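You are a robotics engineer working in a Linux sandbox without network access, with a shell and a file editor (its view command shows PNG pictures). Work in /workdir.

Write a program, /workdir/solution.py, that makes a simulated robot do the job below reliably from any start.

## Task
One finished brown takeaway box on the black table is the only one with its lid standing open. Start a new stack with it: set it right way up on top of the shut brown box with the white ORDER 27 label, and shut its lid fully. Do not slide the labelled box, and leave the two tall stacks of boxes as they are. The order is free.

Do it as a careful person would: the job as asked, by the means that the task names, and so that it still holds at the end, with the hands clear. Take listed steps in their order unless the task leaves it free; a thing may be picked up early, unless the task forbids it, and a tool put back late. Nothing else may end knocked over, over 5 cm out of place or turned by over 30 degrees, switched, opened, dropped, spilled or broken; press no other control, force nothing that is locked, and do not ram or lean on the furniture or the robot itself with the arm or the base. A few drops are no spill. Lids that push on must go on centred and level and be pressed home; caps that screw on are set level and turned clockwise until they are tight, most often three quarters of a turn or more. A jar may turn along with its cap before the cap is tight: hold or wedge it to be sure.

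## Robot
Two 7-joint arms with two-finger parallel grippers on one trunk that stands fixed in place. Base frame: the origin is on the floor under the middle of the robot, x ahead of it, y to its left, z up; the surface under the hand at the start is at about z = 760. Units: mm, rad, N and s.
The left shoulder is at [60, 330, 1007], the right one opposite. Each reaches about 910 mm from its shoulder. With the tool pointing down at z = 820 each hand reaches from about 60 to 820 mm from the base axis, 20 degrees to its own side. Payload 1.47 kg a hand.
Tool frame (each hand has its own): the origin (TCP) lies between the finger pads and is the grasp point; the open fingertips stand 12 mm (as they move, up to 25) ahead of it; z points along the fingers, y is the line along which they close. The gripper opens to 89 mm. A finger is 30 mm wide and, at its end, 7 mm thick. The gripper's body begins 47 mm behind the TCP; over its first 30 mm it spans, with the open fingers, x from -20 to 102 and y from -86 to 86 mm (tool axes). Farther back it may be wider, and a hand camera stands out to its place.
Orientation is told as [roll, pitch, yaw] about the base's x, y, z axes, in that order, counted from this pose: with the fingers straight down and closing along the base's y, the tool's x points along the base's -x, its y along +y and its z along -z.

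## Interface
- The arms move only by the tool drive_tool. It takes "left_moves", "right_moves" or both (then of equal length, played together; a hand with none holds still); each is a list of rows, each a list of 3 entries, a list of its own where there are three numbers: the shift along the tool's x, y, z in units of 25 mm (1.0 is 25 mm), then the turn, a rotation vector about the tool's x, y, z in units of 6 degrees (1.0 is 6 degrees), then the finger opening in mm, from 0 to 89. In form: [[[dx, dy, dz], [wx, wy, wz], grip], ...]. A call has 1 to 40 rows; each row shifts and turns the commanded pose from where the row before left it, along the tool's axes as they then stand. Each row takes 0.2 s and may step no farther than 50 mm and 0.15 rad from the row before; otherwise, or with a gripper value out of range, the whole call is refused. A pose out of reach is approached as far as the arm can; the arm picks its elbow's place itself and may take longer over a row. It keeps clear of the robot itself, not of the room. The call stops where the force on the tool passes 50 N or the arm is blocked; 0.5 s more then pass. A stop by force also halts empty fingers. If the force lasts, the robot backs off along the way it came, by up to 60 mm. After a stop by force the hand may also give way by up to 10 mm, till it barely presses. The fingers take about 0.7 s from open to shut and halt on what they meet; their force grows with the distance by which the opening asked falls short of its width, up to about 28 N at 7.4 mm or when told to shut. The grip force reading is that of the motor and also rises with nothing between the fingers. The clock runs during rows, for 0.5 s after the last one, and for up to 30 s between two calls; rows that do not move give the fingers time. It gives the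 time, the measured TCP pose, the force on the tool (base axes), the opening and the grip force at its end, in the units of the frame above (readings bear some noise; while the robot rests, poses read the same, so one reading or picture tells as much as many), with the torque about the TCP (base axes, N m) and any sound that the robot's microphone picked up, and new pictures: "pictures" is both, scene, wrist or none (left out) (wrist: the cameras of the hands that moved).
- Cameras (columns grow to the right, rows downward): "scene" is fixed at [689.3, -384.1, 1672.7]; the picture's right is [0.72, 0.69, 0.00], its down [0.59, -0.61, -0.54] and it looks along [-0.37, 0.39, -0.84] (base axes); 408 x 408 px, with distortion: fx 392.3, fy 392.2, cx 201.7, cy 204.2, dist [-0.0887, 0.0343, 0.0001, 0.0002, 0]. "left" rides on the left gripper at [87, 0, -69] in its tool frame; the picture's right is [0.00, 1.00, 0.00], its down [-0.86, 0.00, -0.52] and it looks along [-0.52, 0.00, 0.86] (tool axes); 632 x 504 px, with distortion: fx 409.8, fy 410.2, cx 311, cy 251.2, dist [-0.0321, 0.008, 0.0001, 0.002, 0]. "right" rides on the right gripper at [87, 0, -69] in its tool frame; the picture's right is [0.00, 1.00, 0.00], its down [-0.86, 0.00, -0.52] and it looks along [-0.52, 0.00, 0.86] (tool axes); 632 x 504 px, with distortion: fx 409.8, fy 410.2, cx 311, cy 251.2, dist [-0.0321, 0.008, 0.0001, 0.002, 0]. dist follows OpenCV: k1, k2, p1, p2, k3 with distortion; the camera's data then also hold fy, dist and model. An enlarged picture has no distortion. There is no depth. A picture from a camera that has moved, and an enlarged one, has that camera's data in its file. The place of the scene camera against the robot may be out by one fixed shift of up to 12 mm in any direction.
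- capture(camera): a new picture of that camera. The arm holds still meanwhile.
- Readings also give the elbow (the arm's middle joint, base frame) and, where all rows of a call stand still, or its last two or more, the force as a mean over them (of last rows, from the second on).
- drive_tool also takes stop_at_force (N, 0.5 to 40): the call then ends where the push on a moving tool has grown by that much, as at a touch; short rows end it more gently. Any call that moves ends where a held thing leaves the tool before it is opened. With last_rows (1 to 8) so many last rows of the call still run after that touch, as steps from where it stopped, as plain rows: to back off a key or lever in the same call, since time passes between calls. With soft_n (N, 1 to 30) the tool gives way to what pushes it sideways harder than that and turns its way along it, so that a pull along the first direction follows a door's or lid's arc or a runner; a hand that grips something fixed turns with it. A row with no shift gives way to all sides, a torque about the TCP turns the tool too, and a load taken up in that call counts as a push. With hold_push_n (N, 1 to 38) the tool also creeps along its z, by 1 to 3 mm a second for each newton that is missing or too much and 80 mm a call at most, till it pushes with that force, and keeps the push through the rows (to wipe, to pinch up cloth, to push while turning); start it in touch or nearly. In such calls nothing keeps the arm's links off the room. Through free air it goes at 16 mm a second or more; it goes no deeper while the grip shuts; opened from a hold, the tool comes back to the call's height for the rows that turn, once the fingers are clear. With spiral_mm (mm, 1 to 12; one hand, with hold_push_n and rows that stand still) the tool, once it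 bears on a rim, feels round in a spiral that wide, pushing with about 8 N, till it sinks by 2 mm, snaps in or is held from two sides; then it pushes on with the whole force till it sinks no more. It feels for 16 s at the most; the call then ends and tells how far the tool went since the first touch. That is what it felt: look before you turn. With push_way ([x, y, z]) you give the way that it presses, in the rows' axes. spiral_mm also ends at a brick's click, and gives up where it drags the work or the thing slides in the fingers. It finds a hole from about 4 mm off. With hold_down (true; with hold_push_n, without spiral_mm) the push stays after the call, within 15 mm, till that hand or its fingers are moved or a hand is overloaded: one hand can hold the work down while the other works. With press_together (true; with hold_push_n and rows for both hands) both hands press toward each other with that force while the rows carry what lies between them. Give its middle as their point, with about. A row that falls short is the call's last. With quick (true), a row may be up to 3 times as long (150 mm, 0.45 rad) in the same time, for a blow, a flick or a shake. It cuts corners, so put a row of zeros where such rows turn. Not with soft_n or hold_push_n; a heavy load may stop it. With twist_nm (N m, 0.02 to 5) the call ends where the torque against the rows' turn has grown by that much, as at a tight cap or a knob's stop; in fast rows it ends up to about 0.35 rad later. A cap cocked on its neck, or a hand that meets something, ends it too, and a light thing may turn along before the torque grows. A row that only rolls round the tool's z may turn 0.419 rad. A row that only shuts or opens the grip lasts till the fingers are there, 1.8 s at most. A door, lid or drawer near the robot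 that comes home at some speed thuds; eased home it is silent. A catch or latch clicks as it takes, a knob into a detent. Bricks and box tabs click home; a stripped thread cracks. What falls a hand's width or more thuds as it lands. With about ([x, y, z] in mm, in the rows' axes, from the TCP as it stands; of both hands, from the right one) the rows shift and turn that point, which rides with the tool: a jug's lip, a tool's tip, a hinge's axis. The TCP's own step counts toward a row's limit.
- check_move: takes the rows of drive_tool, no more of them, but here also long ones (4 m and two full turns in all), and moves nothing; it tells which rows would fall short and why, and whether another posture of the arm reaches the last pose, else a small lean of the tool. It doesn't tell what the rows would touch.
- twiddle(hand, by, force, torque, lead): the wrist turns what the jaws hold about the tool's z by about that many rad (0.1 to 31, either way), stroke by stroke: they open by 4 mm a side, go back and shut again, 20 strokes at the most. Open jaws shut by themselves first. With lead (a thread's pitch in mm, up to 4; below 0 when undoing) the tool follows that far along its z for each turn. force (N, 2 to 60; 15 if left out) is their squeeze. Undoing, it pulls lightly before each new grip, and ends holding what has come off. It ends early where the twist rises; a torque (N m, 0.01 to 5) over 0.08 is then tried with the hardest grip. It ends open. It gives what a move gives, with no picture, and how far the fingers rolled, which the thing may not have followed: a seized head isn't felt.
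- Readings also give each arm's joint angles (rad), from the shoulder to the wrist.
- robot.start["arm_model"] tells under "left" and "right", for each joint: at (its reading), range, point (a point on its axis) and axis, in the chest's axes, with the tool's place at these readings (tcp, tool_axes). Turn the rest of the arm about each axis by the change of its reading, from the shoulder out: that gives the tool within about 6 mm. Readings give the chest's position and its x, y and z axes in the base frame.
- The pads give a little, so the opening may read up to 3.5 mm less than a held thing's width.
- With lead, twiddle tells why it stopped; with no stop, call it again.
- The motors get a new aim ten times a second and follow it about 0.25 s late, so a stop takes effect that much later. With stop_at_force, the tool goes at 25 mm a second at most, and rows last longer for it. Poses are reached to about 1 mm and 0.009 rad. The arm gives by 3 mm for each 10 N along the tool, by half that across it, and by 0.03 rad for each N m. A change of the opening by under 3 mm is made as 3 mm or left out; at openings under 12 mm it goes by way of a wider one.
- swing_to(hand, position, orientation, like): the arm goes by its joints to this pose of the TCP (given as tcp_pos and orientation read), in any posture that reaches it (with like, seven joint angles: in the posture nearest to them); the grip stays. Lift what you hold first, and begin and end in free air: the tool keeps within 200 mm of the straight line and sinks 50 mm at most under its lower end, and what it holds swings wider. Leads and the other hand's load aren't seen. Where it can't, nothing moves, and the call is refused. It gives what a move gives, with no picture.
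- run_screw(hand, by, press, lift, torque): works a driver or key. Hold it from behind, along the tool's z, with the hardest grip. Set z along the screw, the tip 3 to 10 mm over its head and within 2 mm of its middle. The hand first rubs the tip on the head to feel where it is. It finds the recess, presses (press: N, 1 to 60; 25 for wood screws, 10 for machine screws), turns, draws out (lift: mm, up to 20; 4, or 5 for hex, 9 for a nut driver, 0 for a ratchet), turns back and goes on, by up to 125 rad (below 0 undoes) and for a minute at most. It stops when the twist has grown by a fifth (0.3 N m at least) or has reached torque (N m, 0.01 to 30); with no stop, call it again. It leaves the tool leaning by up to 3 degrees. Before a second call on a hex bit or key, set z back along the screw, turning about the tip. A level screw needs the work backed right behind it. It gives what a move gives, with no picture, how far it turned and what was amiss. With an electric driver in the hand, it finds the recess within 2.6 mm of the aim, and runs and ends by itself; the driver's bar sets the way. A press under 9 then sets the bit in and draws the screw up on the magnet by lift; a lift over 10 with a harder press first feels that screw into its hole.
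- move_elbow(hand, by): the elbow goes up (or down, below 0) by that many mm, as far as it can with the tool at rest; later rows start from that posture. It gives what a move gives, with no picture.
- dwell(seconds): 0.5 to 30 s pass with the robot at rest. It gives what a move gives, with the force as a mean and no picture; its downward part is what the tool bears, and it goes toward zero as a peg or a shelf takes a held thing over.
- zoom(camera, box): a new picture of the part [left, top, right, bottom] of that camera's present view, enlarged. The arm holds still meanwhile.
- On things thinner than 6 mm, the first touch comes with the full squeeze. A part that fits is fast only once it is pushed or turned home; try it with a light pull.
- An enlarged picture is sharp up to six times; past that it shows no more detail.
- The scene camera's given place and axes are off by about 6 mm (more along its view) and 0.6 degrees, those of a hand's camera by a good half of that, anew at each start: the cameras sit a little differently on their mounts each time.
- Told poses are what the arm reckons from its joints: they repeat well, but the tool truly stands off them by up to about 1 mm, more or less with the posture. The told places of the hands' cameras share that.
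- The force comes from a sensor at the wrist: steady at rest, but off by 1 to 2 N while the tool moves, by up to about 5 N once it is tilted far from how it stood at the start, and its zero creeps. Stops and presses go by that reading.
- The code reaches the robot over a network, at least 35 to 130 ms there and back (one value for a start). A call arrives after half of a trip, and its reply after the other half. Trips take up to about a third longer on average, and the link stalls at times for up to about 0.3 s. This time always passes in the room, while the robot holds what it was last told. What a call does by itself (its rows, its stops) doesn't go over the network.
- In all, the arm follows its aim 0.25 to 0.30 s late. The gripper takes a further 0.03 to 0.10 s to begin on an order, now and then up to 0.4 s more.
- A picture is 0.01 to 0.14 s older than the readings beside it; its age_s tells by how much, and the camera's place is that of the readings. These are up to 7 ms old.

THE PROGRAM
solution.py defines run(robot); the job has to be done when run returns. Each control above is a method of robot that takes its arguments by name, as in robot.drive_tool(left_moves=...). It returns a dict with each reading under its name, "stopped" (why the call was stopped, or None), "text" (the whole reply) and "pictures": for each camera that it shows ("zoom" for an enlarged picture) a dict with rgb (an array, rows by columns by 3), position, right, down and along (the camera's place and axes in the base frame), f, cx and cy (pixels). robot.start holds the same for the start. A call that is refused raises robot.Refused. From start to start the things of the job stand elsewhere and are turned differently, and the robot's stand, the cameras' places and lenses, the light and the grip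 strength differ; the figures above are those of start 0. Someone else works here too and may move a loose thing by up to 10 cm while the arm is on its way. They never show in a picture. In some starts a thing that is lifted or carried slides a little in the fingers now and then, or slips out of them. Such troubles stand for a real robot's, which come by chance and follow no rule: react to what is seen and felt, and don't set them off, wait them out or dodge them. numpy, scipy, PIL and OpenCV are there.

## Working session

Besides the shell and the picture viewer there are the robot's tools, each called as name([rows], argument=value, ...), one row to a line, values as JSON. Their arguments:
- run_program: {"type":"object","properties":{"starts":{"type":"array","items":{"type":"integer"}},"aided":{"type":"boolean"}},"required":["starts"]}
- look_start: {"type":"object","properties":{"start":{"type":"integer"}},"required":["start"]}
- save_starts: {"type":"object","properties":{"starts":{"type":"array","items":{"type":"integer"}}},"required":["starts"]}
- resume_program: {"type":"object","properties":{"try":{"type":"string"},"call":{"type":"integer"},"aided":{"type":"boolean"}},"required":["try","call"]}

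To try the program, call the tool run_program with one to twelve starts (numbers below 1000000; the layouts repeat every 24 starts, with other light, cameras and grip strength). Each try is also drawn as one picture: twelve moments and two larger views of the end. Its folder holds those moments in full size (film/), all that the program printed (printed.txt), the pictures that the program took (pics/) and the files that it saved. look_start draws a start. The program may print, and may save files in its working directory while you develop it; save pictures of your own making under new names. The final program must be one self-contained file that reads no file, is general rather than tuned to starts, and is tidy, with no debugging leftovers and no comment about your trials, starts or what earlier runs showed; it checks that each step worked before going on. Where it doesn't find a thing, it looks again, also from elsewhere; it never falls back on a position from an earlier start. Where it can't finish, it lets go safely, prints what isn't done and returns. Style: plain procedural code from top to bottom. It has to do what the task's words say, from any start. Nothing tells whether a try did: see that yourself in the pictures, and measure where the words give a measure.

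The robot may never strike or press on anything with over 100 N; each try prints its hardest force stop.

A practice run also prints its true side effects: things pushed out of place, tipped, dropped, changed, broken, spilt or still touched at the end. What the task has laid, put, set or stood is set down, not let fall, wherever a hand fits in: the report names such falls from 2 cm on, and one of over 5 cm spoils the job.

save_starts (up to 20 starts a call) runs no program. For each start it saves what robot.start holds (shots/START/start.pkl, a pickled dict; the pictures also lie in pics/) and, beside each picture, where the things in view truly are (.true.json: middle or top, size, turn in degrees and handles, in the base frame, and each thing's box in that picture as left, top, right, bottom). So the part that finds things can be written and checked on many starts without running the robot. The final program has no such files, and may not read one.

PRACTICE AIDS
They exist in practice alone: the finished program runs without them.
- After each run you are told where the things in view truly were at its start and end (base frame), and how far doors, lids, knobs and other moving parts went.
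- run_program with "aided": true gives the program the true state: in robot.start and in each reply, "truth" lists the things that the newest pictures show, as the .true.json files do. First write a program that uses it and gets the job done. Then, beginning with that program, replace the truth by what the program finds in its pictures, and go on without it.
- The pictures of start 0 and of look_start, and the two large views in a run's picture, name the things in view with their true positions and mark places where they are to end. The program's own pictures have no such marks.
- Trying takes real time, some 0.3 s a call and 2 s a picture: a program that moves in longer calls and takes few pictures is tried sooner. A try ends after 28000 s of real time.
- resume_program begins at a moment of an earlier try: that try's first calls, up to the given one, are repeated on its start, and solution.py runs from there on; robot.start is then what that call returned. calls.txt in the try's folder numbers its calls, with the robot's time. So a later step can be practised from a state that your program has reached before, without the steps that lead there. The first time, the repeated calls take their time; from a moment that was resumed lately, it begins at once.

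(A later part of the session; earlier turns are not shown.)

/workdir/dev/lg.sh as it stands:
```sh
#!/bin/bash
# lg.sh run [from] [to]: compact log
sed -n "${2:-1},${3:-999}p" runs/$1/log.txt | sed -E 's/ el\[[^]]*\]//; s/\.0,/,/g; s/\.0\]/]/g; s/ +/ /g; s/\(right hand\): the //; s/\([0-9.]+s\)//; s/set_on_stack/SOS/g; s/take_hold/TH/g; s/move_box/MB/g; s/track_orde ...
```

```bash
cd /workdir; dev/lg.sh 013_start0 | grep -v 'take_posts\|^ord\|set_fingers<SOS\|set_fingers<back\|l MB\|l SOS' | sed -n 12,100p | cut -c1-150
```

```text
 #18 r carry<SOS t20 [366. -81. 896.] w2.1 F[0, 0, -0.7] 
 #20 r carry<SOS t23 [357. -11. 896.] w2.1 F[-0.4, 0.1, -0.8] 
=== DROP 300 10 0
 #24 r back_out<MB t30 [ 357. -142. 912.] w50.4 F[0, 0.1, 0.1] 
 #25 r back_out<MB t32 [ 358. -140. 1111.] w60.3 F[0.1, -0.1, 0] 
SEARCH<survey: [465.4 -73.4 789. ] h89.5 t0.0 l98.0 n298 s1.00  || T [463, -70, 789] 89.0 tilt 0 lid 98.0 ord [450. 231.]
refit<TH: [465.3 -73.1 789. ] h89.6 t0.0 l98.0 n285 s1.00  || T [463, -70, 789] 89.0 tilt 0 lid 98.0 ord [450. 231.]
 #33 r TH<MB t39 [359. -81. 903.] w60.3 F[0, -0.1, -0.2] 
refit<TH: [465.2 -71.7 789. ] h89.7 t0.0 l98.0 n149 s1.00  || T [463, -70, 789] 89.0 tilt 0 lid 98.0 ord [450. 231.]
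 #36 r TH<MB t41 [360. -48. 852.] w60.3 F[-0.1, -0.4, 0.1] 
refit<TH: [465.5 -72.1 789. ] h89.8 t0.0 l98.0 n134 s1.00  || T [463, -70, 789] 89.0 tilt 0 lid 98.0 ord [450. 231.]
 #39 r TH<MB t45 [359. -20. 800.] w60.3 F[0, -0.1, 0.3] 
refit<TH: [465.9 -72.3 789. ] h89.9 t0.0 l98.0 n129 s0.99  || T [463, -70, 789] 89.0 tilt 0 lid 98.0 ord [450. 231.]
 #42 r set_fingers<TH t47 [359. -20. 800.] w2.1 F[0.1, -0.2, 0.1] 
 #43 r carry<SOS t48 [359. -20. 825.] w2.1 F[0.1, 0, -0.8] 
 #44 r carry<SOS t51 [359. -20. 896.] w2.1 F[0.4, -0.2, -1.1] 
 #46 r carry<SOS t53 [357. 5. 896.] w2.1 F[0, -0.2, -0.7] 
=== DROP 285 10 0
 #50 r back_out<MB t60 [ 357. -126. 911.] w50.4 F[0.3, -0.2, 0.4] 
 #51 r back_out<MB t62 [ 356. -124. 1112.] w59.5 F[0, -0.1, 0.2] 
SEARCH<survey: [461.9 -48. 813.3] h90.8 t11.0 l84.5 n247 s0.98  || T [460, -43, 810] 90.0 tilt 11 lid 83.7 ord [450. 231.]
refit<TH: [461.1 -47.2 813.2] h90.6 t10.6 l83.8 n278 s0.99  || T [460, -43, 810] 90.0 tilt 11 lid 83.7 ord [450. 231.]
 #59 r TH<MB t69 [355. -78. 924.] w59.5 F[0, 0, 0.1] 
refit<TH: [461.1 -46.5 814.1] h90.7 t10.5 l83.9 n144 s1.00  || T [460, -43, 810] 90.0 tilt 11 lid 83.7 ord [450. 231.]
 #62 r TH<MB t71 [355. -37. 879.] w59.5 F[0.1, -0.1, 0.1] 
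refit<TH: [461.2 -46.5 813.7] h90.7 t10.8 l84.1 n131 s1.00  || T [460, -43, 810] 90.0 tilt 11 lid 83.7 ord [450. 231.]
 #65 r TH<MB t75 [354. 2. 832.] w59.5 F[0.1, 0, 0.2] 
refit<TH: [461.8 -46.6 813.4] h90.8 t10.9 l84.3 n127 s1.00  || T [460, -43, 810] 90.0 tilt 11 lid 83.7 ord [450. 231.]
 #68 r set_fingers<TH t77 [354. 2. 832.] w2.1 F[-0.1, -0.4, 0.4] 
 #69 r carry<SOS t78 [354. 2. 857.] w2.1 F[0.1, -0.2, -0.8] 
 #70 r carry<SOS t80 [355. 10. 896.] w2.1 F[-0.2, -0.1, -0.6] 
 #72 r carry<SOS t82 [359. 21. 896.] w2.1 F[0, -0.2, -0.7] 
=== DROP 270 10 0
 #76 r back_out<MB t89 [ 359. -110. 912.] w50.4 F[-0.1, -0.1, 0.3] 
 #77 r back_out<MB t91 [ 358. -108. 1111.] w60.3 F[0, -0.2, 0.4] 
SEARCH<survey: [462.3 -31.8 820.5] h90.9 t12.6 l91.1 n291 s0.98  || T [461, -28, 815] 91.0 tilt 13 lid 91.8 ord [450. 231.]
refit<TH: [462.4 -31.9 819.4] h90.9 t12.7 l91.2 n276 s0.99  || T [461, -28, 815] 91.0 tilt 13 lid 91.8 ord [450. 231.]
 #85 r TH<MB t98 [358. -67. 931.] w60.3 F[0.1, -0.3, 0.2] 
refit<TH: [462.7 -31.1 818.9] h91.2 t13.1 l91.8 n154 s1.00  || T [461, -28, 815] 91.0 tilt 13 lid 91.8 ord [450. 231.]
 #88 r TH<MB t100 [356. -24. 884.] w60.3 F[0.1, 0, 0.3] 
refit<TH: [462.9 -31.7 818.8] h91.3 t13.5 l92.2 n130 s1.00  || T [461, -28, 815] 91.0 tilt 13 lid 91.8 ord [450. 231.]
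 #91 r TH<MB t103 [356. 14. 840.] w60.3 F[0.2, -0.1, 0] 
refit<TH: [463.4 -32. 818.5] h91.3 t13.5 l92.3 n129 s0.99  || T [461, -28, 815] 91.0 tilt 13 lid 91.8 ord [450. 231.]
 #94 r set_fingers<TH t105 [356. 14. 840.] w2.1 F[0.2, -0.5, 0.2] 
 #95 r carry<SOS t107 [355. 14. 865.] w2.1 F[-0.4, 0.2, -0.5] 
 #96 r carry<SOS t109 [356. 25. 896.] w2.1 F[-0.1, -0.1, -0.7] 
 #98 r carry<SOS t111 [359. 35. 896.] w2.1 F[0.2, 0, -0.8] 
=== DROP 255 10 0
 #102 r back_out<MB t118 [358. -95. 911.] w49.9 F[0.1, 0.2, 0.2] 
 #103 r back_out<MB t120 [ 357. -94. 1111.] w60.1 F[-0.1, 0.1, 0] 
SEARCH<survey: [463.5 -27.5 820.2] h89.9 t13.6 l93.4 n286 s0.99  || T [462, -24, 816] 90.0 tilt 14 lid 93.6 ord [450. 231.]
refit<TH: [463.3 -27.8 819.8] h89.9 t13.4 l93.2 n279 s0.99  || T [462, -24, 816] 90.0 tilt 14 lid 93.6 ord [450. 231.]
 #111 r TH<MB t127 [358. -63. 930.] w60.1 F[0.3, 0, 0.2] 
refit<TH: [463.7 -27. 819.6] h90.1 t13.9 l93.8 n157 s1.00  || T [462, -24, 816] 90.0 tilt 14 lid 93.6 ord [450. 231.]
 #114 r TH<MB t129 [357. -20. 885.] w60.1 F[-0.3, 0, 0.2] 
refit<TH: [463.9 -27.5 819.4] h90.2 t14.0 l94.0 n133 s1.00  || T [462, -24, 816] 90.0 tilt 14 lid 93.6 ord [450. 231.]
 #117 r TH<MB t132 [358. 20. 842.] w60.1 F[-0.3, -0.2, 0.2] 
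refit<TH: [464.2 -27.7 819.3] h90.3 t14.1 l94.1 n128 s1.00  || T [462, -24, 816] 90.0 tilt 14 lid 93.6 ord [450. 231.]
 #120 r set_fingers<TH t134 [357. 20. 842.] w2.1 F[-0.4, -0.2, 0.3] 
 #121 r carry<SOS t135 [357. 20. 866.] w2.1 F[-0.1, 0, -0.8] 
 #122 r carry<SOS t138 [358. 30. 897.] w2.1 F[-0.6, -0.2, -0.8] 
 #124 r carry<SOS t140 [358. 50. 896.] w2.1 F[-0.2, 0.1, -0.7] 
=== DROP 240 10 0
 #128 r back_out<MB t146 [358. -79. 911.] w50.4 F[-0.6, 0.1, 0.3] 
 #129 r back_out<MB t149 [ 358. -80. 1111.] w59.3 F[0, 0.1, 0] 
SEARCH<survey: [395.9 -53. 821.6] h72.2 t10.4 l92.6 n250 s1.00  || T [394, -50, 817] 72.0 tilt 11 lid 92.8 ord [450. 231.]
refit<TH: [395. -53.9 820.4] h72.3 t10.8 l92.9 n256 s0.97  || T [394, -50, 817] 72.0 tilt 11 lid 92.8 ord [450. 231.]
 #137 r TH<MB t156 [294. -52. 939.] w59.5 F[-0.6, -0.3, 0.2] 
refit<TH: [395.1 -53.2 822.8] h72.7 t10.1 l92.3 n151 s0.98  || T [394, -50, 817] 72.0 tilt 11 lid 92.8 ord [450. 231.]
 #140 r TH<MB t158 [302. -13. 896.] w59.5 F[-0.3, -0.1, 0.1] 
refit<TH: [395.7 -53.1 822.2] h72.8 t10.3 l92.3 n145 s0.95  || T [394, -50, 817] 72.0 tilt 11 lid 92.8 ord [450. 231.]
 #143 r TH<MB t161 [309. 25. 850.] w59.5 F[-0.1, -0.1, 0] 
refit<TH: [395.9 -53.2 822. ] h72.8 t10.5 l92.5 n149 s0.99  || T [394, -50, 817] 72.0 tilt 11 lid 92.8 ord [450. 231.]
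 #146 r set_fingers<TH t163 [309. 25. 850.] w2.1 F[0.1, -0.4, 0.1] 
 #147 r carry<SOS t164 [309. 25. 875.] w2.1 F[-0.4, 0, -0.8] 
 #148 r carry<SOS t166 [308. 35. 896.] w2.1 F[0, 0.3, -0.4] 
 #150 r carry<SOS t171 [359. 81. 896.] w2.1 F[0.1, 0, -0.8] 
=== DROP 210 10 0
 #153 r carry<MB t176 [310. 25. 910.] w2.3 F[0.3, 0.1, 0] 
 #154 r lower<MB t180 [310. 24. 870.] w2.1 F[-0.8, -1.3, 1.3] 15 TOUCH
 #155 r lower<MB t181 [310. 25. 870.] w2.1 F[-0.2, -0.8, 0.8] 2 TOUCH
 #156 r set_fingers<withdraw t183 [310. 25. 870.] w49.9 F[0, -0.1, -0.1] 
 #157 r withdraw<MB t184 [300. -19. 923.] w49.9 F[-0.2, 0.1, -0.8] 
 #158 r withdraw<MB t186 [ 274. -108. 1121.] w60.1 F[0.2, 0.1, -0.7] 
SEARCH<survey: None  || T [258, -153, 978] 80.0 tilt 40 lid 98.0 ord [451. 232.]
SEARCH<survey: None  || T [316, -241, 1049] 164.0 tilt 41 lid 98.0 ord [451. 232.]
SEARCH<survey: None  || T [509, -276, 1068] 169.0 tilt 41 lid 98.0 ord [451. 232.]
SEARCH<survey: None  || T [274, -127, 871] -163.0 tilt 90 lid 98.0 ord [451. 232.]
```

```bash
cd /workdir; dev/lg.sh 013_start10 | grep -v 'take_posts\|^ord\|set_fingers<SOS\|set_fingers<back\|l MB\|l SOS\|TH<MB' | sed -n 8,60p | cut -c1-150
```

```text
refit<TH: [654.7 -48.5 789. ] h111.1 t0.0 l98.0 n233 s0.99  || T [656, -47, 789] 111.0 tilt 0 lid 98.0 ord [550. 280.]
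refit<TH: [654.7 -48.9 789. ] h111.0 t0.0 l98.0 n140 s1.00  || T [656, -47, 789] 111.0 tilt 0 lid 98.0 ord [550. 280.]
refit<TH: [654.7 -48.8 789. ] h111.0 t0.0 l98.0 n126 s1.00  || T [656, -47, 789] 111.0 tilt 0 lid 98.0 ord [550. 280.]
refit<TH: [654.8 -48.8 789. ] h110.9 t0.0 l98.0 n115 s1.00  || T [656, -47, 789] 111.0 tilt 0 lid 98.0 ord [550. 280.]
 #29 r set_fingers<TH t27 [536. -38. 800.] w2.0 F[0.3, 0.5, 0] 
 #30 r carry<SOS t28 [537. -39. 824.] w2.0 F[0.2, 0.1, -1.2] 
 #31 r carry<SOS t30 [537. -39. 896.] w2.0 F[0.4, 0.2, -1.1] 
 #33 r carry<SOS t35 [456. 29. 896.] w2.0 F[0.3, 0.2, -0.9] 
=== DROP 300 10 0
 #37 r back_out<MB t42 [ 456. -101. 911.] w49.9 F[0.5, 0.2, -0.1] 
 #38 r back_out<MB t44 [ 456. -101. 1111.] w60.0 F[0.1, 0, 0] 
SEARCH<survey: [561.5 -20.4 789. ] h90.6 t0.0 l98.0 n299 s1.00  || T [564, -19, 789] 91.0 tilt 0 lid 98.0 ord [550. 281.]
search_order_box<ord: None  || T [564, -19, 789] 91.0 tilt 0 lid 98.0 ord [550. 281.]
refit<TH: [562.1 -20.1 789. ] h90.6 t0.0 l98.0 n287 s1.00  || T [564, -19, 789] 91.0 tilt 0 lid 98.0 ord [550. 281.]
refit<TH: [562.2 -20.4 789. ] h90.5 t0.0 l98.0 n154 s1.00  || T [564, -19, 789] 91.0 tilt 0 lid 98.0 ord [550. 281.]
refit<TH: [562.3 -20.4 789. ] h90.6 t0.0 l98.0 n139 s1.00  || T [564, -19, 789] 91.0 tilt 0 lid 98.0 ord [550. 281.]
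refit<TH: [562.4 -20.4 789. ] h90.5 t0.0 l98.0 n134 s0.99  || T [564, -19, 789] 91.0 tilt 0 lid 98.0 ord [550. 281.]
 #55 r set_fingers<TH t59 [455. 31. 800.] w2.0 F[0.4, -0.5, 0.2] 
 #56 r carry<SOS t60 [455. 31. 824.] w2.0 F[0.3, 0.1, -0.8] 
 #57 r carry<SOS t62 [454. 31. 896.] w2.0 F[0.1, 0.1, -1.4] 
 #59 r carry<SOS t64 [458. 45. 897.] w2.0 F[0.4, -0.2, -1] 
=== DROP 285 10 0
 #63 r back_out<MB t71 [457. -86. 911.] w50.5 F[-0.2, 0.4, -1.2] 
 #64 r back_out<MB t73 [ 458. -86. 1111.] w60.3 F[0.2, -0.2, -1.3] 
SEARCH<survey: [ 639.4 -194.1 868.9] h147.2 t42.4 l104.4 n63 s0.66  || T [483, -100, 960] 117.0 tilt 36 lid 98.0 ord [550. 281.]
refit<TH: [ 652.3 -238.6 883.8] h148.2 t37.8 l99.4 n24 s0.22  || T [612, -174, 948] 163.0 tilt 38 lid 98.0 ord [550. 281.]
 #72 r MB t84 [ 591. -229. 1150.] w60.3 F[0, 0.5, -0.7] 
SEARCH<survey: [ 643.1 -140.9 842. ] h178.8 t3.9 l96.8 n77 s0.80  || T [613, -175, 948] 163.0 tilt 38 lid 98.0 ord [550. 281.]
search_order_box<ord: None  || T [613, -175, 948] 163.0 tilt 38 lid 98.0 ord [550. 281.]
refit<TH: [ 639.6 -150.3 838.7] h-177.9 t6.1 l96.7 n31 s0.74  || T [612, -173, 949] 166.0 tilt 38 lid 98.0 ord [550. 281.]
 #79 r MB t90 [ 598. -230. 1147.] w60.3 F[0.4, 0.2, -0.9] 
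SEARCH<survey: [ 615.4 -175.4 947.2] h165.9 t38.2 l98.8 n113 s0.93  || T [614, -174, 948] 166.0 tilt 38 lid 98.0 ord [550. 281.]
search_order_box<ord: None  || T [614, -174, 948] 166.0 tilt 38 lid 98.0 ord [550. 281.]
refit<TH: [ 617.3 -177.2 948.8] h165.8 t38.7 l98.6 n132 s0.93  || T [617, -176, 949] 166.0 tilt 38 lid 98.0 ord [550. 281.]
 #87 r MB t99 [ 599. -230. 1146.] w60.3 F[0.4, 0.1, -0.9] 
SEARCH<survey: [ 617.3 -176.9 947.6] h165.8 t38.7 l98.5 n132 s0.92  || T [617, -176, 948] 166.0 tilt 38 lid 98.0 ord [550. 281.]
refit<TH: [ 617.5 -177. 947.5] h165.8 t38.7 l98.5 n139 s0.93  || T [617, -176, 948] 166.0 tilt 38 lid 98.0 ord [550. 281.]
 #95 r MB t104 [ 598. -231. 1146.] w60.3 F[0.6, -0.1, -1] 
SEARCH<survey: [ 616. -177.9 947.4] h165.8 t39.0 l98.5 n152 s0.95  || T [615, -177, 948] 167.0 tilt 38 lid 98.0 ord [550. 281.]
refit<TH: [ 615.9 -178. 947.7] h165.8 t39.0 l98.5 n153 s0.95  || T [615, -177, 948] 167.0 tilt 38 lid 98.0 ord [550. 281.]
 #103 r MB t109 [ 597. -231. 1144.] w60.3 F[0.5, 0, -1] 
SEARCH<survey: [ 614.3 -178.6 946.3] h166.3 t39.2 l98.5 n132 s0.94  || T [614, -177, 947] 167.0 tilt 39 lid 98.0 ord [550. 281.]
refit<TH: [ 614.3 -178.6 946.3] h166.3 t39.2 l98.5 n132 s0.94  || T [614, -177, 947] 167.0 tilt 39 lid 98.0 ord [550. 281.]
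 #111 r MB t114 [ 597. -231. 1143.] w60.3 F[0.2, 0.2, -0.9] 
SEARCH<survey: [ 613.9 -178.7 945. ] h166.2 t39.3 l98.5 n131 s0.94  || T [613, -177, 945] 167.0 tilt 39 lid 98.0 ord [550. 281.]
refit<TH: [ 614. -178.9 945.1] h166.3 t39.4 l98.6 n143 s0.93  || T [613, -178, 946] 167.0 tilt 39 lid 98.0 ord [550. 281.]
 #119 r MB t119 [ 596. -232. 1142.] w60.3 F[0.2, 0, -1.1] 
SEARCH<survey: [ 613.1 -178.8 944.4] h166.5 t39.2 l98.6 n128 s0.93  || T [612, -178, 945] 167.0 tilt 39 lid 98.0 ord [550. 281.]
refit<TH: [ 612.9 -178.8 944.3] h166.6 t39.2 l98.5 n127 s0.93  || T [612, -178, 945] 167.0 tilt 39 lid 98.0 ord [550. 281.]
 #127 r MB t124 [ 596. -231. 1141.] w60.3 F[0.4, -0.1, -0.8] 
SEARCH<survey: [ 612.6 -177.6 943.8] h167.2 t39.1 l98.4 n128 s0.94  || T [612, -177, 944] 168.0 tilt 39 lid 98.0 ord [550. 281.]
refit<TH: [ 612.9 -177.8 943.8] h167.2 t39.1 l98.4 n127 s0.94  || T [612, -177, 944] 168.0 tilt 39 lid 98.0 ord [550. 281.]
 #135 r MB t129 [ 596. -231. 1140.] w60.3 F[0.1, -0.1, -0.8] 
```

```bash
cd /workdir; wc -l dev/main.py; cat dev/main.py | sed -n 1,420p
```

```text
669 dev/main.py
"""Set the open takeaway box on the labelled box and shut its lid.

The right hand pinches the tray's side wall and carries the box while the left hand watches.
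The left hand then pushes the lid shut while the right hand watches.  Both boxes are found by
fitting the outline of a card model to the pictures of the hands' cameras.

A box is a dict: "at" (the middle of the tray's underside), "axes" (x toward the hinge, z up)
and "lid" (the angle by which it is open).  A tool pose is a pair of position and axes.
Units are mm and degrees.
"""
import cv2
import numpy as np
from scipy.ndimage import maximum_filter
from scipy.spatial.transform import Rotation

TABLE_Z = 760.0
BOX_HEIGHT = 64.0
STACK_Z = TABLE_Z + BOX_HEIGHT
CARRY_Z = STACK_Z + 32.0
LID_OPEN = 98.0
HINGE = np.array([117.0, 0.0, 0.0])
TOP_MIDDLE = np.array([-5.5, 0.0, BOX_HEIGHT])
UP = np.array([0.0, 0.0, 1.0])

TOOL_DOWN = np.diag([-1.0, 1.0, -1.0])
CAMERA_AT = np.array([87.0, 0.0, -69.0])
CAMERA_ALONG = np.array([-0.518, 0.0, 0.855])
FINGERTIP = 25.0

ATTEMPTS = 10
# Where the left camera looks and how far off it stands; the right one does the mirror image.
LOOKOUTS = [((520, 170, TABLE_Z), (-260, 20, 540)), ((600, 60, TABLE_Z), (-150, 170, 560)),
            ((480, 330, TABLE_Z), (-220, -120, 540))]

readings = {}


class Unfinished(Exception):
    """The job cannot be taken any further."""


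# ---------------------------------------------------------------- the box's shape

def turn(axes, angles):
    return Rotation.from_euler(axes, angles, degrees=True).as_matrix()


def both_sides(half):
    """A face across the box, from the corners of its left half."""
    return half + [(x, -y, z) for x, y, z in reversed(half)]


def with_mirror(face):
    return [face, [(x, -y, z) for x, y, z in face]]


TRAY = [both_sides([(-118.5, 108.5, 0), (117, 108.5, 0)]),
        both_sides([(-118.5, 108.5, 0), (-118.5, 108.5, 57)]),
        *with_mirror([(-118.5, 108.5, 0), (117, 108.5, 0), (96, 108.5, 46), (89, 108.5, 57),
                      (-118.5, 108.5, 57)])]
LID = [both_sides([(110.5, 115.5, 64.5), (-122, 115.5, 64.5)]),
       both_sides([(117, 108.5, 0), (115.8, 133, 12.5), (110.5, 115.5, 64.5)]),
       both_sides([(-122, 115.5, 64.5), (-127.6, 128, 22.5), (-130, 93, 4)]),
       *with_mirror([(110.5, 115.5, 64.5), (-122, 115.5, 64.5), (-126, 126.5, 23),
                     (-96, 131, 6), (93, 131, 6), (115.6, 128.7, 15)])]
FACES = np.array([face + face[-1:] * (6 - len(face)) for face in TRAY + LID], float)
FACE_ON_LID = (np.arange(len(FACES)) >= len(TRAY))[:, None]


def edge_samples():
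    """Points along all edges, the edges' directions, and whether they belong to the lid."""
    edges = {}
    for number, face in enumerate(TRAY + LID):
        for ends in zip(face, face[1:] + face[:1]):
            edges[tuple(sorted(ends))] = number >= len(TRAY)
    points, ways, on_lid = [], [], []
    for (start, end), lid in edges.items():
        span = np.subtract(end, start)
        count = max(2, int(np.linalg.norm(span) / 8))
        points += [start + span * (k + 0.5) / count for k in range(count)]
        ways += [span / np.linalg.norm(span)] * count
        on_lid += [lid] * count
    return np.array(points), np.array(ways), np.array(on_lid)


EDGE_POINTS, EDGE_WAYS, EDGE_ON_LID = edge_samples()
LABEL_POINTS = np.array([(x, y, 0) for x in range(-16, 17, 4)
                         for y in range(-44, 45, 4)]) + TOP_MIDDLE


def new_box(at, heading, lid):
    return {"at": np.array(at, float), "axes": turn("z", heading), "lid": lid}


def heading_of(box):
    return np.degrees(np.arctan2(box["axes"][1, 0], box["axes"][0, 0]))


def tilt_of(box):
    return np.degrees(np.arccos(min(1.0, box["axes"][2, 2])))


def placed(box, points, on_lid=False):
    """Points given on the shut box, in the base frame."""
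    swung = (points - HINGE) @ turn("y", box["lid"]).T + HINGE
    return np.where(np.asarray(on_lid)[..., None], swung, points) @ box["axes"].T + box["at"]


# ---------------------------------------------------------------- pictures

def tool_pose(hand):
    angles = np.degrees(readings[hand + "_orientation"])
    return np.array(readings[hand + "_tcp_pos"], float), turn("xyz", angles) @ TOOL_DOWN


def robot_spheres(camera):
    """Middles and radii of spheres that cover what a hand's camera can see of the robot."""
    spheres = []
    for hand in ("left", "right"):
        at, axes = tool_pose(hand)
        half = readings[hand + "_width"] / 2
        parts = [((0, side * (half + out), z), radius) for side in (-1, 1)
                 for out, z, radius in ((4, 10, 15), (8, -4, 18), (12, -18, 20), (22, -34, 22))]
        if hand != camera:
            parts += [((0, 0, z), 62) for z in range(-85, -270, -30)] + [(CAMERA_AT, 32)]
            forearm = np.linspace(at - 250 * axes[:, 2], readings[hand + "_elbow"], 10)
            spheres += [(middle, 65) for middle in forearm]
        spheres += [(at + axes @ middle, radius) for middle, radius in parts]
    return spheres


def project(view, points):
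    local = (points - view["at"]) @ view["axes"].T
    depth = local[..., 2]
    return (local / np.maximum(depth, 1.0)[..., None]) @ view["lens"][:2].T, depth


def sample(image, pixels):
    """The image's values at these pixels, and zero outside of it."""
    grid = pixels.reshape(-1, pixels.shape[-2], 2).astype(np.float32)
    return cv2.remap(image, grid, None, cv2.INTER_LINEAR).reshape(pixels.shape[:-1])


def make_view(camera, picture):
    """An undistorted picture as maps: how warm its colour is, what is card, what is in sight."""
    lens = np.array([[picture["f"], 0, picture["cx"]],
                     [0, picture.get("fy", picture["f"]), picture["cy"]], [0, 0, 1]], float)
    rgb = cv2.undistort(picture["rgb"], lens, np.array(picture.get("dist", [0] * 5), float))
    rgb = cv2.GaussianBlur(rgb.astype(np.float32), (0, 0), 0.8)
    view = {"lens": lens, "at": np.array(picture["position"], float), "grey": rgb.mean(axis=2),
            "axes": np.array([picture["right"], picture["down"], picture["along"]], float),
            "warm": np.log((rgb[..., 0] + 12) / (rgb[..., 2] + 12)),
            "clear": np.zeros(rgb.shape[:2], np.float32)}
    view["clear"][6:-6, 6:-6] = 1
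    for middle, radius in robot_spheres(camera):
        pixel, depth = project(view, middle)
        if depth > radius + 10:
            size = lens[0, 0] * radius * np.linalg.norm(middle - view["at"]) / depth ** 2
            cv2.circle(view["clear"], (int(pixel[0]), int(pixel[1])), int(size), 0, -1)
    table_warm = float(np.percentile(view["warm"], 12))
    view["card"] = np.clip((view["warm"] - table_warm - 0.25) / 0.08, -1, 1) * view["clear"]
    view["clear"][cv2.dilate(rgb[..., 2], np.ones((3, 3))) > 240] = 0  # glare hides a rim
    return view


def look(robot):
    return [make_view(hand, robot.capture(camera=hand)["pictures"][hand])
            for hand in ("left", "right")]


# ---------------------------------------------------------------- fitting a box to pictures

# How far a fit may stray: along the box's x, y, z, about them, and in the lid's angle.
ON_A_LEVEL = np.array([40, 40, 0.01, 0.01, 0.01, 15, 0.01])
ANY_WAY = np.array([40, 40, 12, 5, 5, 15, 4.0])
IN_THE_GRIP = np.array([6, 0.3, 10, 0.3, 5, 0.3, 0.01])
FIXED = np.full(7, 0.01)
CAMERA_SLACK = 3.0
WIDE = (35, 28, 20, 14, 10, 7, 5)
NARROW = (16, 12, 8, 6, 5)


def covered(view, pixels, boxes):
    """Which of the pixels show one of the boxes."""
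    corners = np.concatenate([placed(box, FACES, FACE_ON_LID) for box in boxes]) - view["at"]
    walls = np.cross(corners, np.roll(corners, -1, axis=1))
    walls *= np.sign(np.sum(walls[:, 0] * corners[:, 2], axis=1))[:, None, None]
    rays = np.c_[pixels, np.ones(len(pixels))] @ np.linalg.inv(view["lens"]).T @ view["axes"]
    return (walls @ rays.T >= -1e-6).all(axis=1).any(axis=0)


def match_outline(view, box, others, reach):
    """For each point of the box's outline: the gap to the nearest rim of card in the picture
    (nan if there is none), and how that gap shrinks as the box or its lid is moved.
    Points at which card stands against card tell nothing and are left out."""
    points = placed(box, EDGE_POINTS, EDGE_ON_LID)
    pixels, depth = project(view, points)
    scale = view["lens"][0, 0] / np.maximum(depth, 1.0)
    along = project(view, placed(box, EDGE_POINTS + EDGE_WAYS, EDGE_ON_LID))[0] - pixels
    length = np.linalg.norm(along, axis=1)
    along /= length[:, None] + 1e-9
    outward = along[:, ::-1] * [1, -1]
    front, back = (covered(view, pixels + side * outward, [box] + others) for side in (0.7, -0.7))
    outward[front] *= -1
    use = (front != back) & (depth > 40) & (length > 0.25 * scale)
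    use &= sample(view["clear"], pixels) > 0.99
    if not use.any():
        return np.zeros(0), np.zeros((0, 7))
    points, pixels, scale, along, outward = (a[use] for a in (points, pixels, scale, along, outward))

    widest = int(min(70, reach * scale.max())) + 3
    offsets = np.arange(-widest, widest + 1)
    line = pixels[:, None] + outward[:, None] * offsets[:, None]
    profile = np.mean([sample(view["warm"], line + k * along[:, None]) for k in (-3, 0, 3)], axis=0)
    clear = sample(view["clear"], line) > 0.99
    fall = (profile[:, :-4] - profile[:, 4:]) * clear[:, :-4] * clear[:, 4:]
    gaps = offsets[2:-2] / scale[:, None]
    worth = np.where((fall > 0.12) & (np.abs(gaps) <= reach), fall / (1 + (gaps / reach) ** 2), 0)
    gaps = np.where(worth.max(axis=1) > 0, gaps[np.arange(len(gaps)), worth.argmax(axis=1)], np.nan)

    slant = np.sum(outward * (pixels - view["lens"][:2, 2]), axis=1) / view["lens"][0, 0]
    pull = np.c_[outward, -slant] @ view["axes"] @ box["axes"]
    local = (points - box["at"]) @ box["axes"]
    by_lid = np.cross(local - HINGE, pull)[:, 1] * EDGE_ON_LID[use]
    rates = np.c_[pull, np.radians(np.c_[np.cross(local, pull), by_lid])]
    telling = ~np.isnan(gaps) | (sample(view["card"], pixels + 4 * outward) <= 0)
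    return gaps[telling], rates[telling]


def fit(box, views, others, slack, reaches):
    """Move the box, and each camera a little, till the outline lies on the pictures' rims.
    The result also tells how many of the outline's points were "seen" there, what "share" of
    the outline these are, the fit's "merit" against other fits, and the cameras' "shifts"."""
    slack = np.r_[slack, np.full(3 * len(views), CAMERA_SLACK)]
    moved = np.zeros(len(slack))
    for reach in reaches:
        gaps, rates = [], []
        for view, shift, own in zip(views, moved[7:].reshape(-1, 3), np.eye(len(views))):
            gap, rate = match_outline({**view, "at": view["at"] + shift}, box, others, reach)
            gaps.append(gap)
            rates.append(np.c_[rate, np.kron(own, -rate[:, :3] @ box["axes"].T)])
        gaps, rates = np.concatenate(gaps), np.concatenate(rates)
        outline, found = len(gaps), ~np.isnan(gaps)
        gaps, rates, step = gaps[found], rates[found], np.zeros(len(slack))
        for _ in range(3):
            weighted = rates.T / (1 + ((gaps - rates @ step) / (0.4 * reach)) ** 2) / 6.0 ** 2
            step = np.linalg.solve(weighted @ rates + np.diag(slack ** -2),
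                                   weighted @ gaps - moved / slack ** 2)
        moved += step
        box = {"at": box["at"] + box["axes"] @ step[:3], "lid": box["lid"] + step[6],
               "axes": box["axes"] @ Rotation.from_rotvec(step[3:6], degrees=True).as_matrix()}
    misses = np.abs(gaps - rates @ step)
    seen = int(np.sum(misses < 3.5))
    share = seen / max(outline, 1)
    return {**box, "seen": seen, "share": share, "merit": share * np.sum(np.exp(-misses / 3)),
            "shifts": moved[7:].reshape(-1, 3)}


def best_of(fits):
    return max(fits, key=lambda box: box["merit"], default=None)


def is_seen(box):
    return box["seen"] >= 60 and box["share"] >= 0.65


def distance(box, other):
    return np.linalg.norm(box["at"] - other["at"])


def apart(box, other):
    """The farthest that a corner of the one tray is from that of the other."""
    return np.linalg.norm(placed(box, FACES[0]) - placed(other, FACES[0]), axis=1).max()


# ---------------------------------------------------------------- searching the table

CELL = 10.0
MARGIN = 32
GRID = np.stack(np.meshgrid(np.arange(-20, 1130, CELL), np.arange(-720, 810, CELL),
                            np.arange(TABLE_Z, TABLE_Z + 400, CELL), indexing="ij"), axis=-1)
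HEADINGS = np.arange(0, 360, 10)
INNER_POINTS = (EDGE_POINTS - [0, 0, 32]) * [0.93, 0.92, 0.85] + [0, 0, 32]


def card_grid(views):
    """For each cell above the table: how clearly the pictures show card in its direction."""
    grid = np.zeros(GRID.shape[:3], np.float32)
    for view in views:
        pixels, depth = project(view, GRID)
        card = sample(view["card"], pixels) * (depth > 40)
        grid += np.minimum(card, 2 * card)
    return grid


def likely_poses(grid, shape, count, labelled=False):
    """The places and headings at which a box in this attitude lies best within card."""
    points = placed(shape, INNER_POINTS, EDGE_ON_LID)[::3]
    signs = np.ones(len(points))
    if labelled:
        label = placed(shape, LABEL_POINTS)[::5]
        points, signs = np.r_[points, label], np.r_[signs, -np.ones(len(label))]
    rows, columns = np.subtract(grid.shape[:2], 2 * MARGIN)
    scores = np.zeros((len(HEADINGS), rows, columns), np.float32)
    for score, heading in zip(scores, HEADINGS):
        cells = np.rint((points @ turn("z", heading).T - TABLE_Z * UP) / CELL).astype(int)
        cells = np.clip(cells + [MARGIN, MARGIN, 0], 0, [2 * MARGIN, 2 * MARGIN, grid.shape[2] - 1])
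        for (i, j, k), sign in zip(cells, signs):
            score += sign * grid[i:i + rows, j:j + columns, k]
    peaks = np.argwhere(scores == maximum_filter(scores, (5, 7, 7), mode="wrap"))
    best = peaks[np.argsort(-scores[tuple(peaks.T)])[:count]]
    return [{"at": np.r_[GRID[i + MARGIN, j + MARGIN, 0, :2], shape["at"][2]], "lid": shape["lid"],
             "axes": turn("z", HEADINGS[k]) @ shape["axes"]} for k, i, j in best]


def shows_label(view, box):
    """Whether the middle of the box's top is white with dark print on it."""
    pixels = project(view, placed(box, LABEL_POINTS))[0]
    grey = sample(view["grey"], pixels)
    white = np.percentile(grey, 80)
    return (np.mean(sample(view["card"], pixels) < 0) > 0.7 and white > 120
            and 0.08 < np.mean(grey < 0.7 * white) < 0.6)


def search_order_box(views):
    guesses = likely_poses(card_grid(views), new_box(TABLE_Z * UP, 0, 0.0), 6, labelled=True)
    fits = [fit(guess, views, [], ON_A_LEVEL, WIDE) for guess in guesses]
    return best_of(box for box in fits if box["seen"] >= 50 and box["share"] >= 0.5
                   and any(shows_label(view, box) for view in views))


def overlaps(box, order):
    """Whether the box reaches well into the labelled one, so that it cannot be there."""
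    points = (placed(box, INNER_POINTS, EDGE_ON_LID) - order["at"]) @ order["axes"]
    return np.any(np.all(np.abs(points - TOP_MIDDLE * [1, 1, 0]) < [105, 105, 52], axis=1))


def resting_shapes():
    """The ways in which the box can rest: level and open first, then leaning or shut."""
    level = [new_box(z * UP, 0, LID_OPEN) for z in (TABLE_Z, STACK_Z)]
    unusual = [new_box(z * UP, 0, lid) for z in (TABLE_Z, STACK_Z) for lid in (0.0, 45.0, 70.0)]
    for lean in ((0, -15), (0, 14), (0, 28), (16, 0), (-16, 0),
                 (12, -12), (-12, -12), (12, 12), (-12, 12)):
        shape = {"at": np.zeros(3), "axes": turn("xy", lean), "lid": LID_OPEN}
        shape["at"][2] = TABLE_Z - placed(shape, FACES, FACE_ON_LID)[..., 2].min()
        unusual.append(shape)
    return level, unusual


def refit(box, views, order):
    """The resting box, fitted anew, and exactly level if it lies on the table or the stack."""
    box = fit(box, views, [order], ANY_WAY, WIDE)
    for z in (TABLE_Z, STACK_Z):
        if tilt_of(box) < 8 and abs(box["at"][2] - z) < 22:
            lid = LID_OPEN if box["lid"] > LID_OPEN - 10 else box["lid"]
            level = new_box([*box["at"][:2], z], heading_of(box), lid)
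            level = fit(level, views, [order], ON_A_LEVEL, NARROW)
            if level["merit"] > 0.6 * box["merit"]:
                return level
    return box


def search_takeaway_box(views, order, expected):
    """The box that is to be moved: open on the table at first, later near where it was left."""
    fits = [fit(expected, views, [order], ANY_WAY, WIDE)] if expected else []
    grid, best = card_grid(views), None
    for shapes, count in zip(resting_shapes(), (4, 2) if expected else (4,)):
        guesses = [pose for shape in shapes for pose in likely_poses(grid, shape, count)]
        fits += [fit(guess, views, [order], ANY_WAY, WIDE) for guess in guesses
                 if not expected or distance(guess, expected) < 300]
        fits = [box for box in fits if not overlaps(box, order)]
        if fits:
            best = refit(best_of(fits), views, order)
            if is_seen(best) and best["share"] > 0.8:
                break
    return best if best and is_seen(best) else None


def track_order_box(views, order, box):
    """The labelled box anew: by what shows of it under the other box, or else by its label."""
    again = fit(order, views, [box], ON_A_LEVEL, NARROW)
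    if again["seen"] >= 30 and again["share"] >= 0.65:
        return again
    again = search_order_box(views)
    return again and fit(again, views, [box], ON_A_LEVEL, NARROW)


# ---------------------------------------------------------------- moving the hands

def drive(robot, hand, poses, opening, pace=40.0, **options):
    """Move the hand through the poses by pace mm a row, and tell whether it arrived."""
    at, axes = tool_pose(hand)
    rows, stations = [], []
    for goal, goal_axes in poses:
        shift = goal - at
        spin = Rotation.from_matrix(axes.T @ goal_axes).as_rotvec(degrees=True)
        count = 1 + int(max(np.linalg.norm(shift), 5.5 * np.linalg.norm(spin)) / pace)
        for _ in range(count):
            rows.append([(axes.T @ shift / count / 25).tolist(), (spin / count / 6).tolist(), opening])
            at = at + shift / count
            axes = axes @ Rotation.from_rotvec(spin / count, degrees=True).as_matrix()
            stations.append(at)
    for first in range(0, len(rows), 40):
        readings.update(robot.drive_tool(**{hand + "_moves": rows[first:first + 40]}, **options))
        short = np.linalg.norm(tool_pose(hand)[0] - stations[first:first + 40][-1])
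        if readings["stopped"] or short > 6:
            return False
    return True


def set_fingers(robot, hand, opening):
    readings.update(robot.drive_tool(**{hand + "_moves": [[[0, 0, 0], [0, 0, 0], opening]] * 2}))


def take_posts(robot, left, right, right_opening=89):
    """Move both hands, beginning with the one that makes room for the other."""
    moves = [("left", left, 89), ("right", right, right_opening)]
    if left[0][1] < tool_pose("left")[0][1]:
        moves.reverse()
    for hand, pose, opening in moves:
```

```bash
cd /workdir; sed -n 420,900p dev/main.py
```

```text
    for hand, pose, opening in moves:
        drive(robot, hand, [pose], opening)


def aimed(target, offset, yaw):
    """The tool pose that puts the camera at this offset from the target, looking at it."""
    axes = turn("z", yaw) @ TOOL_DOWN
    sight = -np.array(offset) / np.linalg.norm(offset)
    lean = np.cross(axes @ CAMERA_ALONG, sight)
    angle = np.arccos(sight @ axes @ CAMERA_ALONG)
    axes = Rotation.from_rotvec(lean / np.linalg.norm(lean) * angle).as_matrix() @ axes
    return np.add(target, offset) - axes @ CAMERA_AT, axes


def left_post(box):
    return aimed(box["at"] + [0, 40, 60], (-250, 110, 420), 30)


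def right_post(box):
    return aimed(box["at"] + [0, 30, 60], (-250, -290, 370), -30)


# ---------------------------------------------------------------- finding both boxes

def survey(robot, order=None, box=None):
    """Both boxes, as seen from where the hands are or, failing that, from other places."""
    for lookout in [None] + LOOKOUTS:
        if lookout:
            target, offset = np.array(lookout, float)
            mirror = np.array([1, -1, 1])
            take_posts(robot, aimed(target, offset, 15), aimed(target * mirror, offset * mirror, -15))
        views = look(robot)
        order = order or search_order_box(views)
        found = order and search_takeaway_box(views, order, box)
        if found:
            return track_order_box(views, order, found) or order, found
    raise Unfinished("I could not find " + ("both boxes" if order else "the labelled box"))


def stacked_pose(order, z=STACK_Z):
    """Square on the labelled box, a little toward the front since the open lid weighs at the back."""
    box = new_box([*placed(order, TOP_MIDDLE)[:2], z], 50 + (heading_of(order) - 50) % 90, LID_OPEN)
    return {**box, "at": placed(box, np.array([-2.0, 0.0, 0.0]))}


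def is_stacked(box, order):
    return tilt_of(box) < 3.5 and distance(box, stacked_pose(order)) < 18


# ---------------------------------------------------------------- carrying the box

GRIP_AT = np.array([52.0, 106.0, 40.0])
GRIP_AXES = turn("zy", (180, -30)) @ TOOL_DOWN


def grip_pose(box, back=0.0):
    """The right hand's pose astride the tray's side wall, or drawn back from there."""
    axes = box["axes"] @ GRIP_AXES
    return placed(box, GRIP_AT) - back * axes[:, 2], axes


def hover_pose(box):
    at, axes = grip_pose(box, 120)
    return at + turn("z", heading_of(box)) @ [-60, 0, 160], axes


def box_at_hand():
    """Where the box is if the right hand holds it as it was gripped."""
    at, axes = tool_pose("right")
    axes = axes @ GRIP_AXES.T
    return {"at": at - axes @ GRIP_AT, "axes": axes, "lid": LID_OPEN}


def is_holding():
    return 0.7 < readings["right_width"] < 5


def withdraw(robot):
    """Open the right hand and draw it back along its fingers, then up."""
    box = box_at_hand()
    set_fingers(robot, "right", 50)
    drive(robot, "right", [grip_pose(box, 70)], 50, 15)
    drive(robot, "right", [grip_pose(box, 120), hover_pose(box)], 60)


def back_out(robot):
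    """Leave a box that has slipped out.  Its lid may lean over the hand's camera, so the hand
    goes toward the tray's front before it rises."""
    at, axes = tool_pose("right")
    front = at + turn("z", heading_of(box_at_hand())) @ [-130, 0, 15]
    set_fingers(robot, "right", 50)
    drive(robot, "right", [(front, axes)], 50, 15)
    drive(robot, "right", [(front + 200 * UP, axes)], 60, 25)


def take_hold(robot, box, order):
    """Close in on the wall in stages, checking that the box stays put, and pinch it.
    Tells whether it is held."""
    for back, pace, options in ((120, 30, {}), (60, 15, {}), (0, 5, {"stop_at_force": 3})):
        before, box = box, refit(box, look(robot), order)
        if not (is_seen(box) and apart(box, before) < 25
                and drive(robot, "right", [grip_pose(box, back)], 60, pace, **options)):
            return False
    before, box = box, refit(box, look(robot), order)
    if is_seen(box) and apart(box, before) < 15:
        set_fingers(robot, "right", 0)
    return is_holding()


def carry(robot, box, goal, pace=10.0, **options):
    """Move the hand so that the box in it, which is now at box, comes to the goal."""
    if is_holding():
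        at, axes = tool_pose("right")
        swing = goal["axes"] @ box["axes"].T
        drive(robot, "right", [(goal["at"] + swing @ (at - box["at"]), swing @ axes)], 0, pace, **options)


def lower(robot, floor):
    """Lower the held box till it is felt to land, twice at one height.  Tells whether it was."""
    at, axes = tool_pose("right")
    lowest, landed = at - (box_at_hand()["at"][2] - floor + 15) * UP, np.inf
    for _ in range(5):
        drive(robot, "right", [(lowest, axes)], 0, 3, stop_at_force=3)
        if not (is_holding() and readings["stopped"]):
            break
        before, landed = landed, tool_pose("right")[0][2]
        if before - landed < 3:
            return True
    return False


def level_in_the_air(box):
    return new_box([*box["at"][:2], CARRY_Z], heading_of(box), box["lid"])


def set_on_stack(robot, order):
    """Carry the held box over the labelled one in legs, levelling it where it has slid in the
    fingers, and lower it.  Tells whether it rests there."""
    box = box_at_hand()
    # The grip says where the box is just now, which shows how each camera is off.
    shifts = fit(box, look(robot), [order], FIXED, WIDE)["shifts"]
    carry(robot, box, {**box, "at": box["at"] + 25 * UP})
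    carry(robot, box_at_hand(), level_in_the_air(box))
    for _ in range(10):
        if not is_holding():
            break
        views = [{**view, "at": view["at"] + shift} for view, shift in zip(look(robot), shifts)]
        box = fit(box_at_hand(), views, [order], IN_THE_GRIP, WIDE)
        if distance(box, order) < 250:
            order = track_order_box(views, order, box)
            if not order:
                break
        goal = stacked_pose(order, CARRY_Z)
        if apart(box, level_in_the_air(box)) > 12:
            carry(robot, box, level_in_the_air(box))
        elif apart(box, goal) > 15:
            if distance(box, goal) > 220:
                goal["at"] = (box["at"] + goal["at"]) / 2
            drive(robot, "left", [left_post({"at": np.r_[goal["at"][:2], TABLE_Z]})], 89)
            carry(robot, box, goal)
        else:
            carry(robot, box, goal)
            if is_holding() and lower(robot, STACK_Z):
                return True
            carry(robot, box_at_hand(), level_in_the_air(box_at_hand()))
    return False


def move_box(robot, box, order):
    """One go at setting the box on the labelled one.  Gives where the box should be now."""
    if box["lid"] < 80:
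        raise Unfinished("its lid has fallen over the wall by which I carry it")
    take_posts(robot, left_post(box), hover_pose(box), 60)
    if not take_hold(robot, box, order):
        at, axes = tool_pose("right")
        back = max(0.0, 120 - np.linalg.norm(at - grip_pose(box)[0]))
        drive(robot, "right", [(at - back * axes[:, 2], axes), hover_pose(box)], 60, 20)
        return box
    if not set_on_stack(robot, order) and is_holding():
        carry(robot, box_at_hand(), {**box, "at": np.r_[box["at"][:2], CARRY_Z]})
        lower(robot, TABLE_Z)
    left_at = box_at_hand()
    if is_holding():
        withdraw(robot)
    else:
        back_out(robot)
    drive(robot, "left", [left_post(left_at)], 89)
    if distance(left_at, order) < 130:
        drive(robot, "right", [right_post(stacked_pose(order))], 89)
    return left_at


# ---------------------------------------------------------------- shutting the lid

PUSH_AT = np.array([-88.0, 0.0, 65.0])


def push_pose(box, lid, behind=0.0, above=0.0):
    """The left hand's pose with its shut fingertips on the outside of the lid at this angle."""
    point = placed({**box, "lid": lid}, PUSH_AT, True)
    return point + box["axes"] @ [12 + behind, 0, FINGERTIP + above], box["axes"] @ TOOL_DOWN


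def shut_lid(robot, box, order):
    """Push the lid over from behind and press it home.  Tells whether it was felt to be home."""
    start = box["lid"]
    clear = push_pose(box, LID_OPEN, 30, 115)
    home = False
    if drive(robot, "left", [clear], 0):
        now = refit(box, look(robot), order)
        if is_seen(now) and apart(now, box) < 15:
            sweep = [push_pose(box, lid) for lid in np.arange(start, 19, -6)]
            if (drive(robot, "left", [push_pose(box, start, 30, 10)], 0, 25)
                    and drive(robot, "left", sweep + [push_pose(box, 0, 0, 20)], 0, 12)):
                drive(robot, "left", [push_pose(box, 0, 0, -8)], 0, 3, stop_at_force=3)
                gap = tool_pose("left")[0][2] - push_pose(box, 0)[0][2]
                home = bool(readings["stopped"]) and gap < 4
    at, axes = tool_pose("left")
    drive(robot, "left", [(np.r_[at[:2], min(at[2] + 110, clear[0][2])], axes), left_post(box)], 0)
    set_fingers(robot, "left", 89)
    return home


# ---------------------------------------------------------------- the job

def do_job(robot):
    order, box = survey(robot)
    pressed = False
    for _ in range(ATTEMPTS):
        if not is_stacked(box, order):
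            expected = move_box(robot, box, order)
        else:
            pressed = shut_lid(robot, box, order)
            expected = {**box, "lid": 0.0} if pressed else box
        order, box = survey(robot, order, expected)
        if pressed and is_stacked(box, order) and box["lid"] < 6:
            return
    raise Unfinished("its lid is not shut" if is_stacked(box, order) else "it is not on the stack")


def run(robot):
    readings.update(robot.start)
    try:
        do_job(robot)
        print("Done: the box stands on the labelled box with its lid shut.")
    except (Unfinished, robot.Refused) as reason:
        if is_holding():
            lower(robot, TABLE_Z)
            withdraw(robot)
        print("Not done: the box is not stacked and shut;", reason)
```

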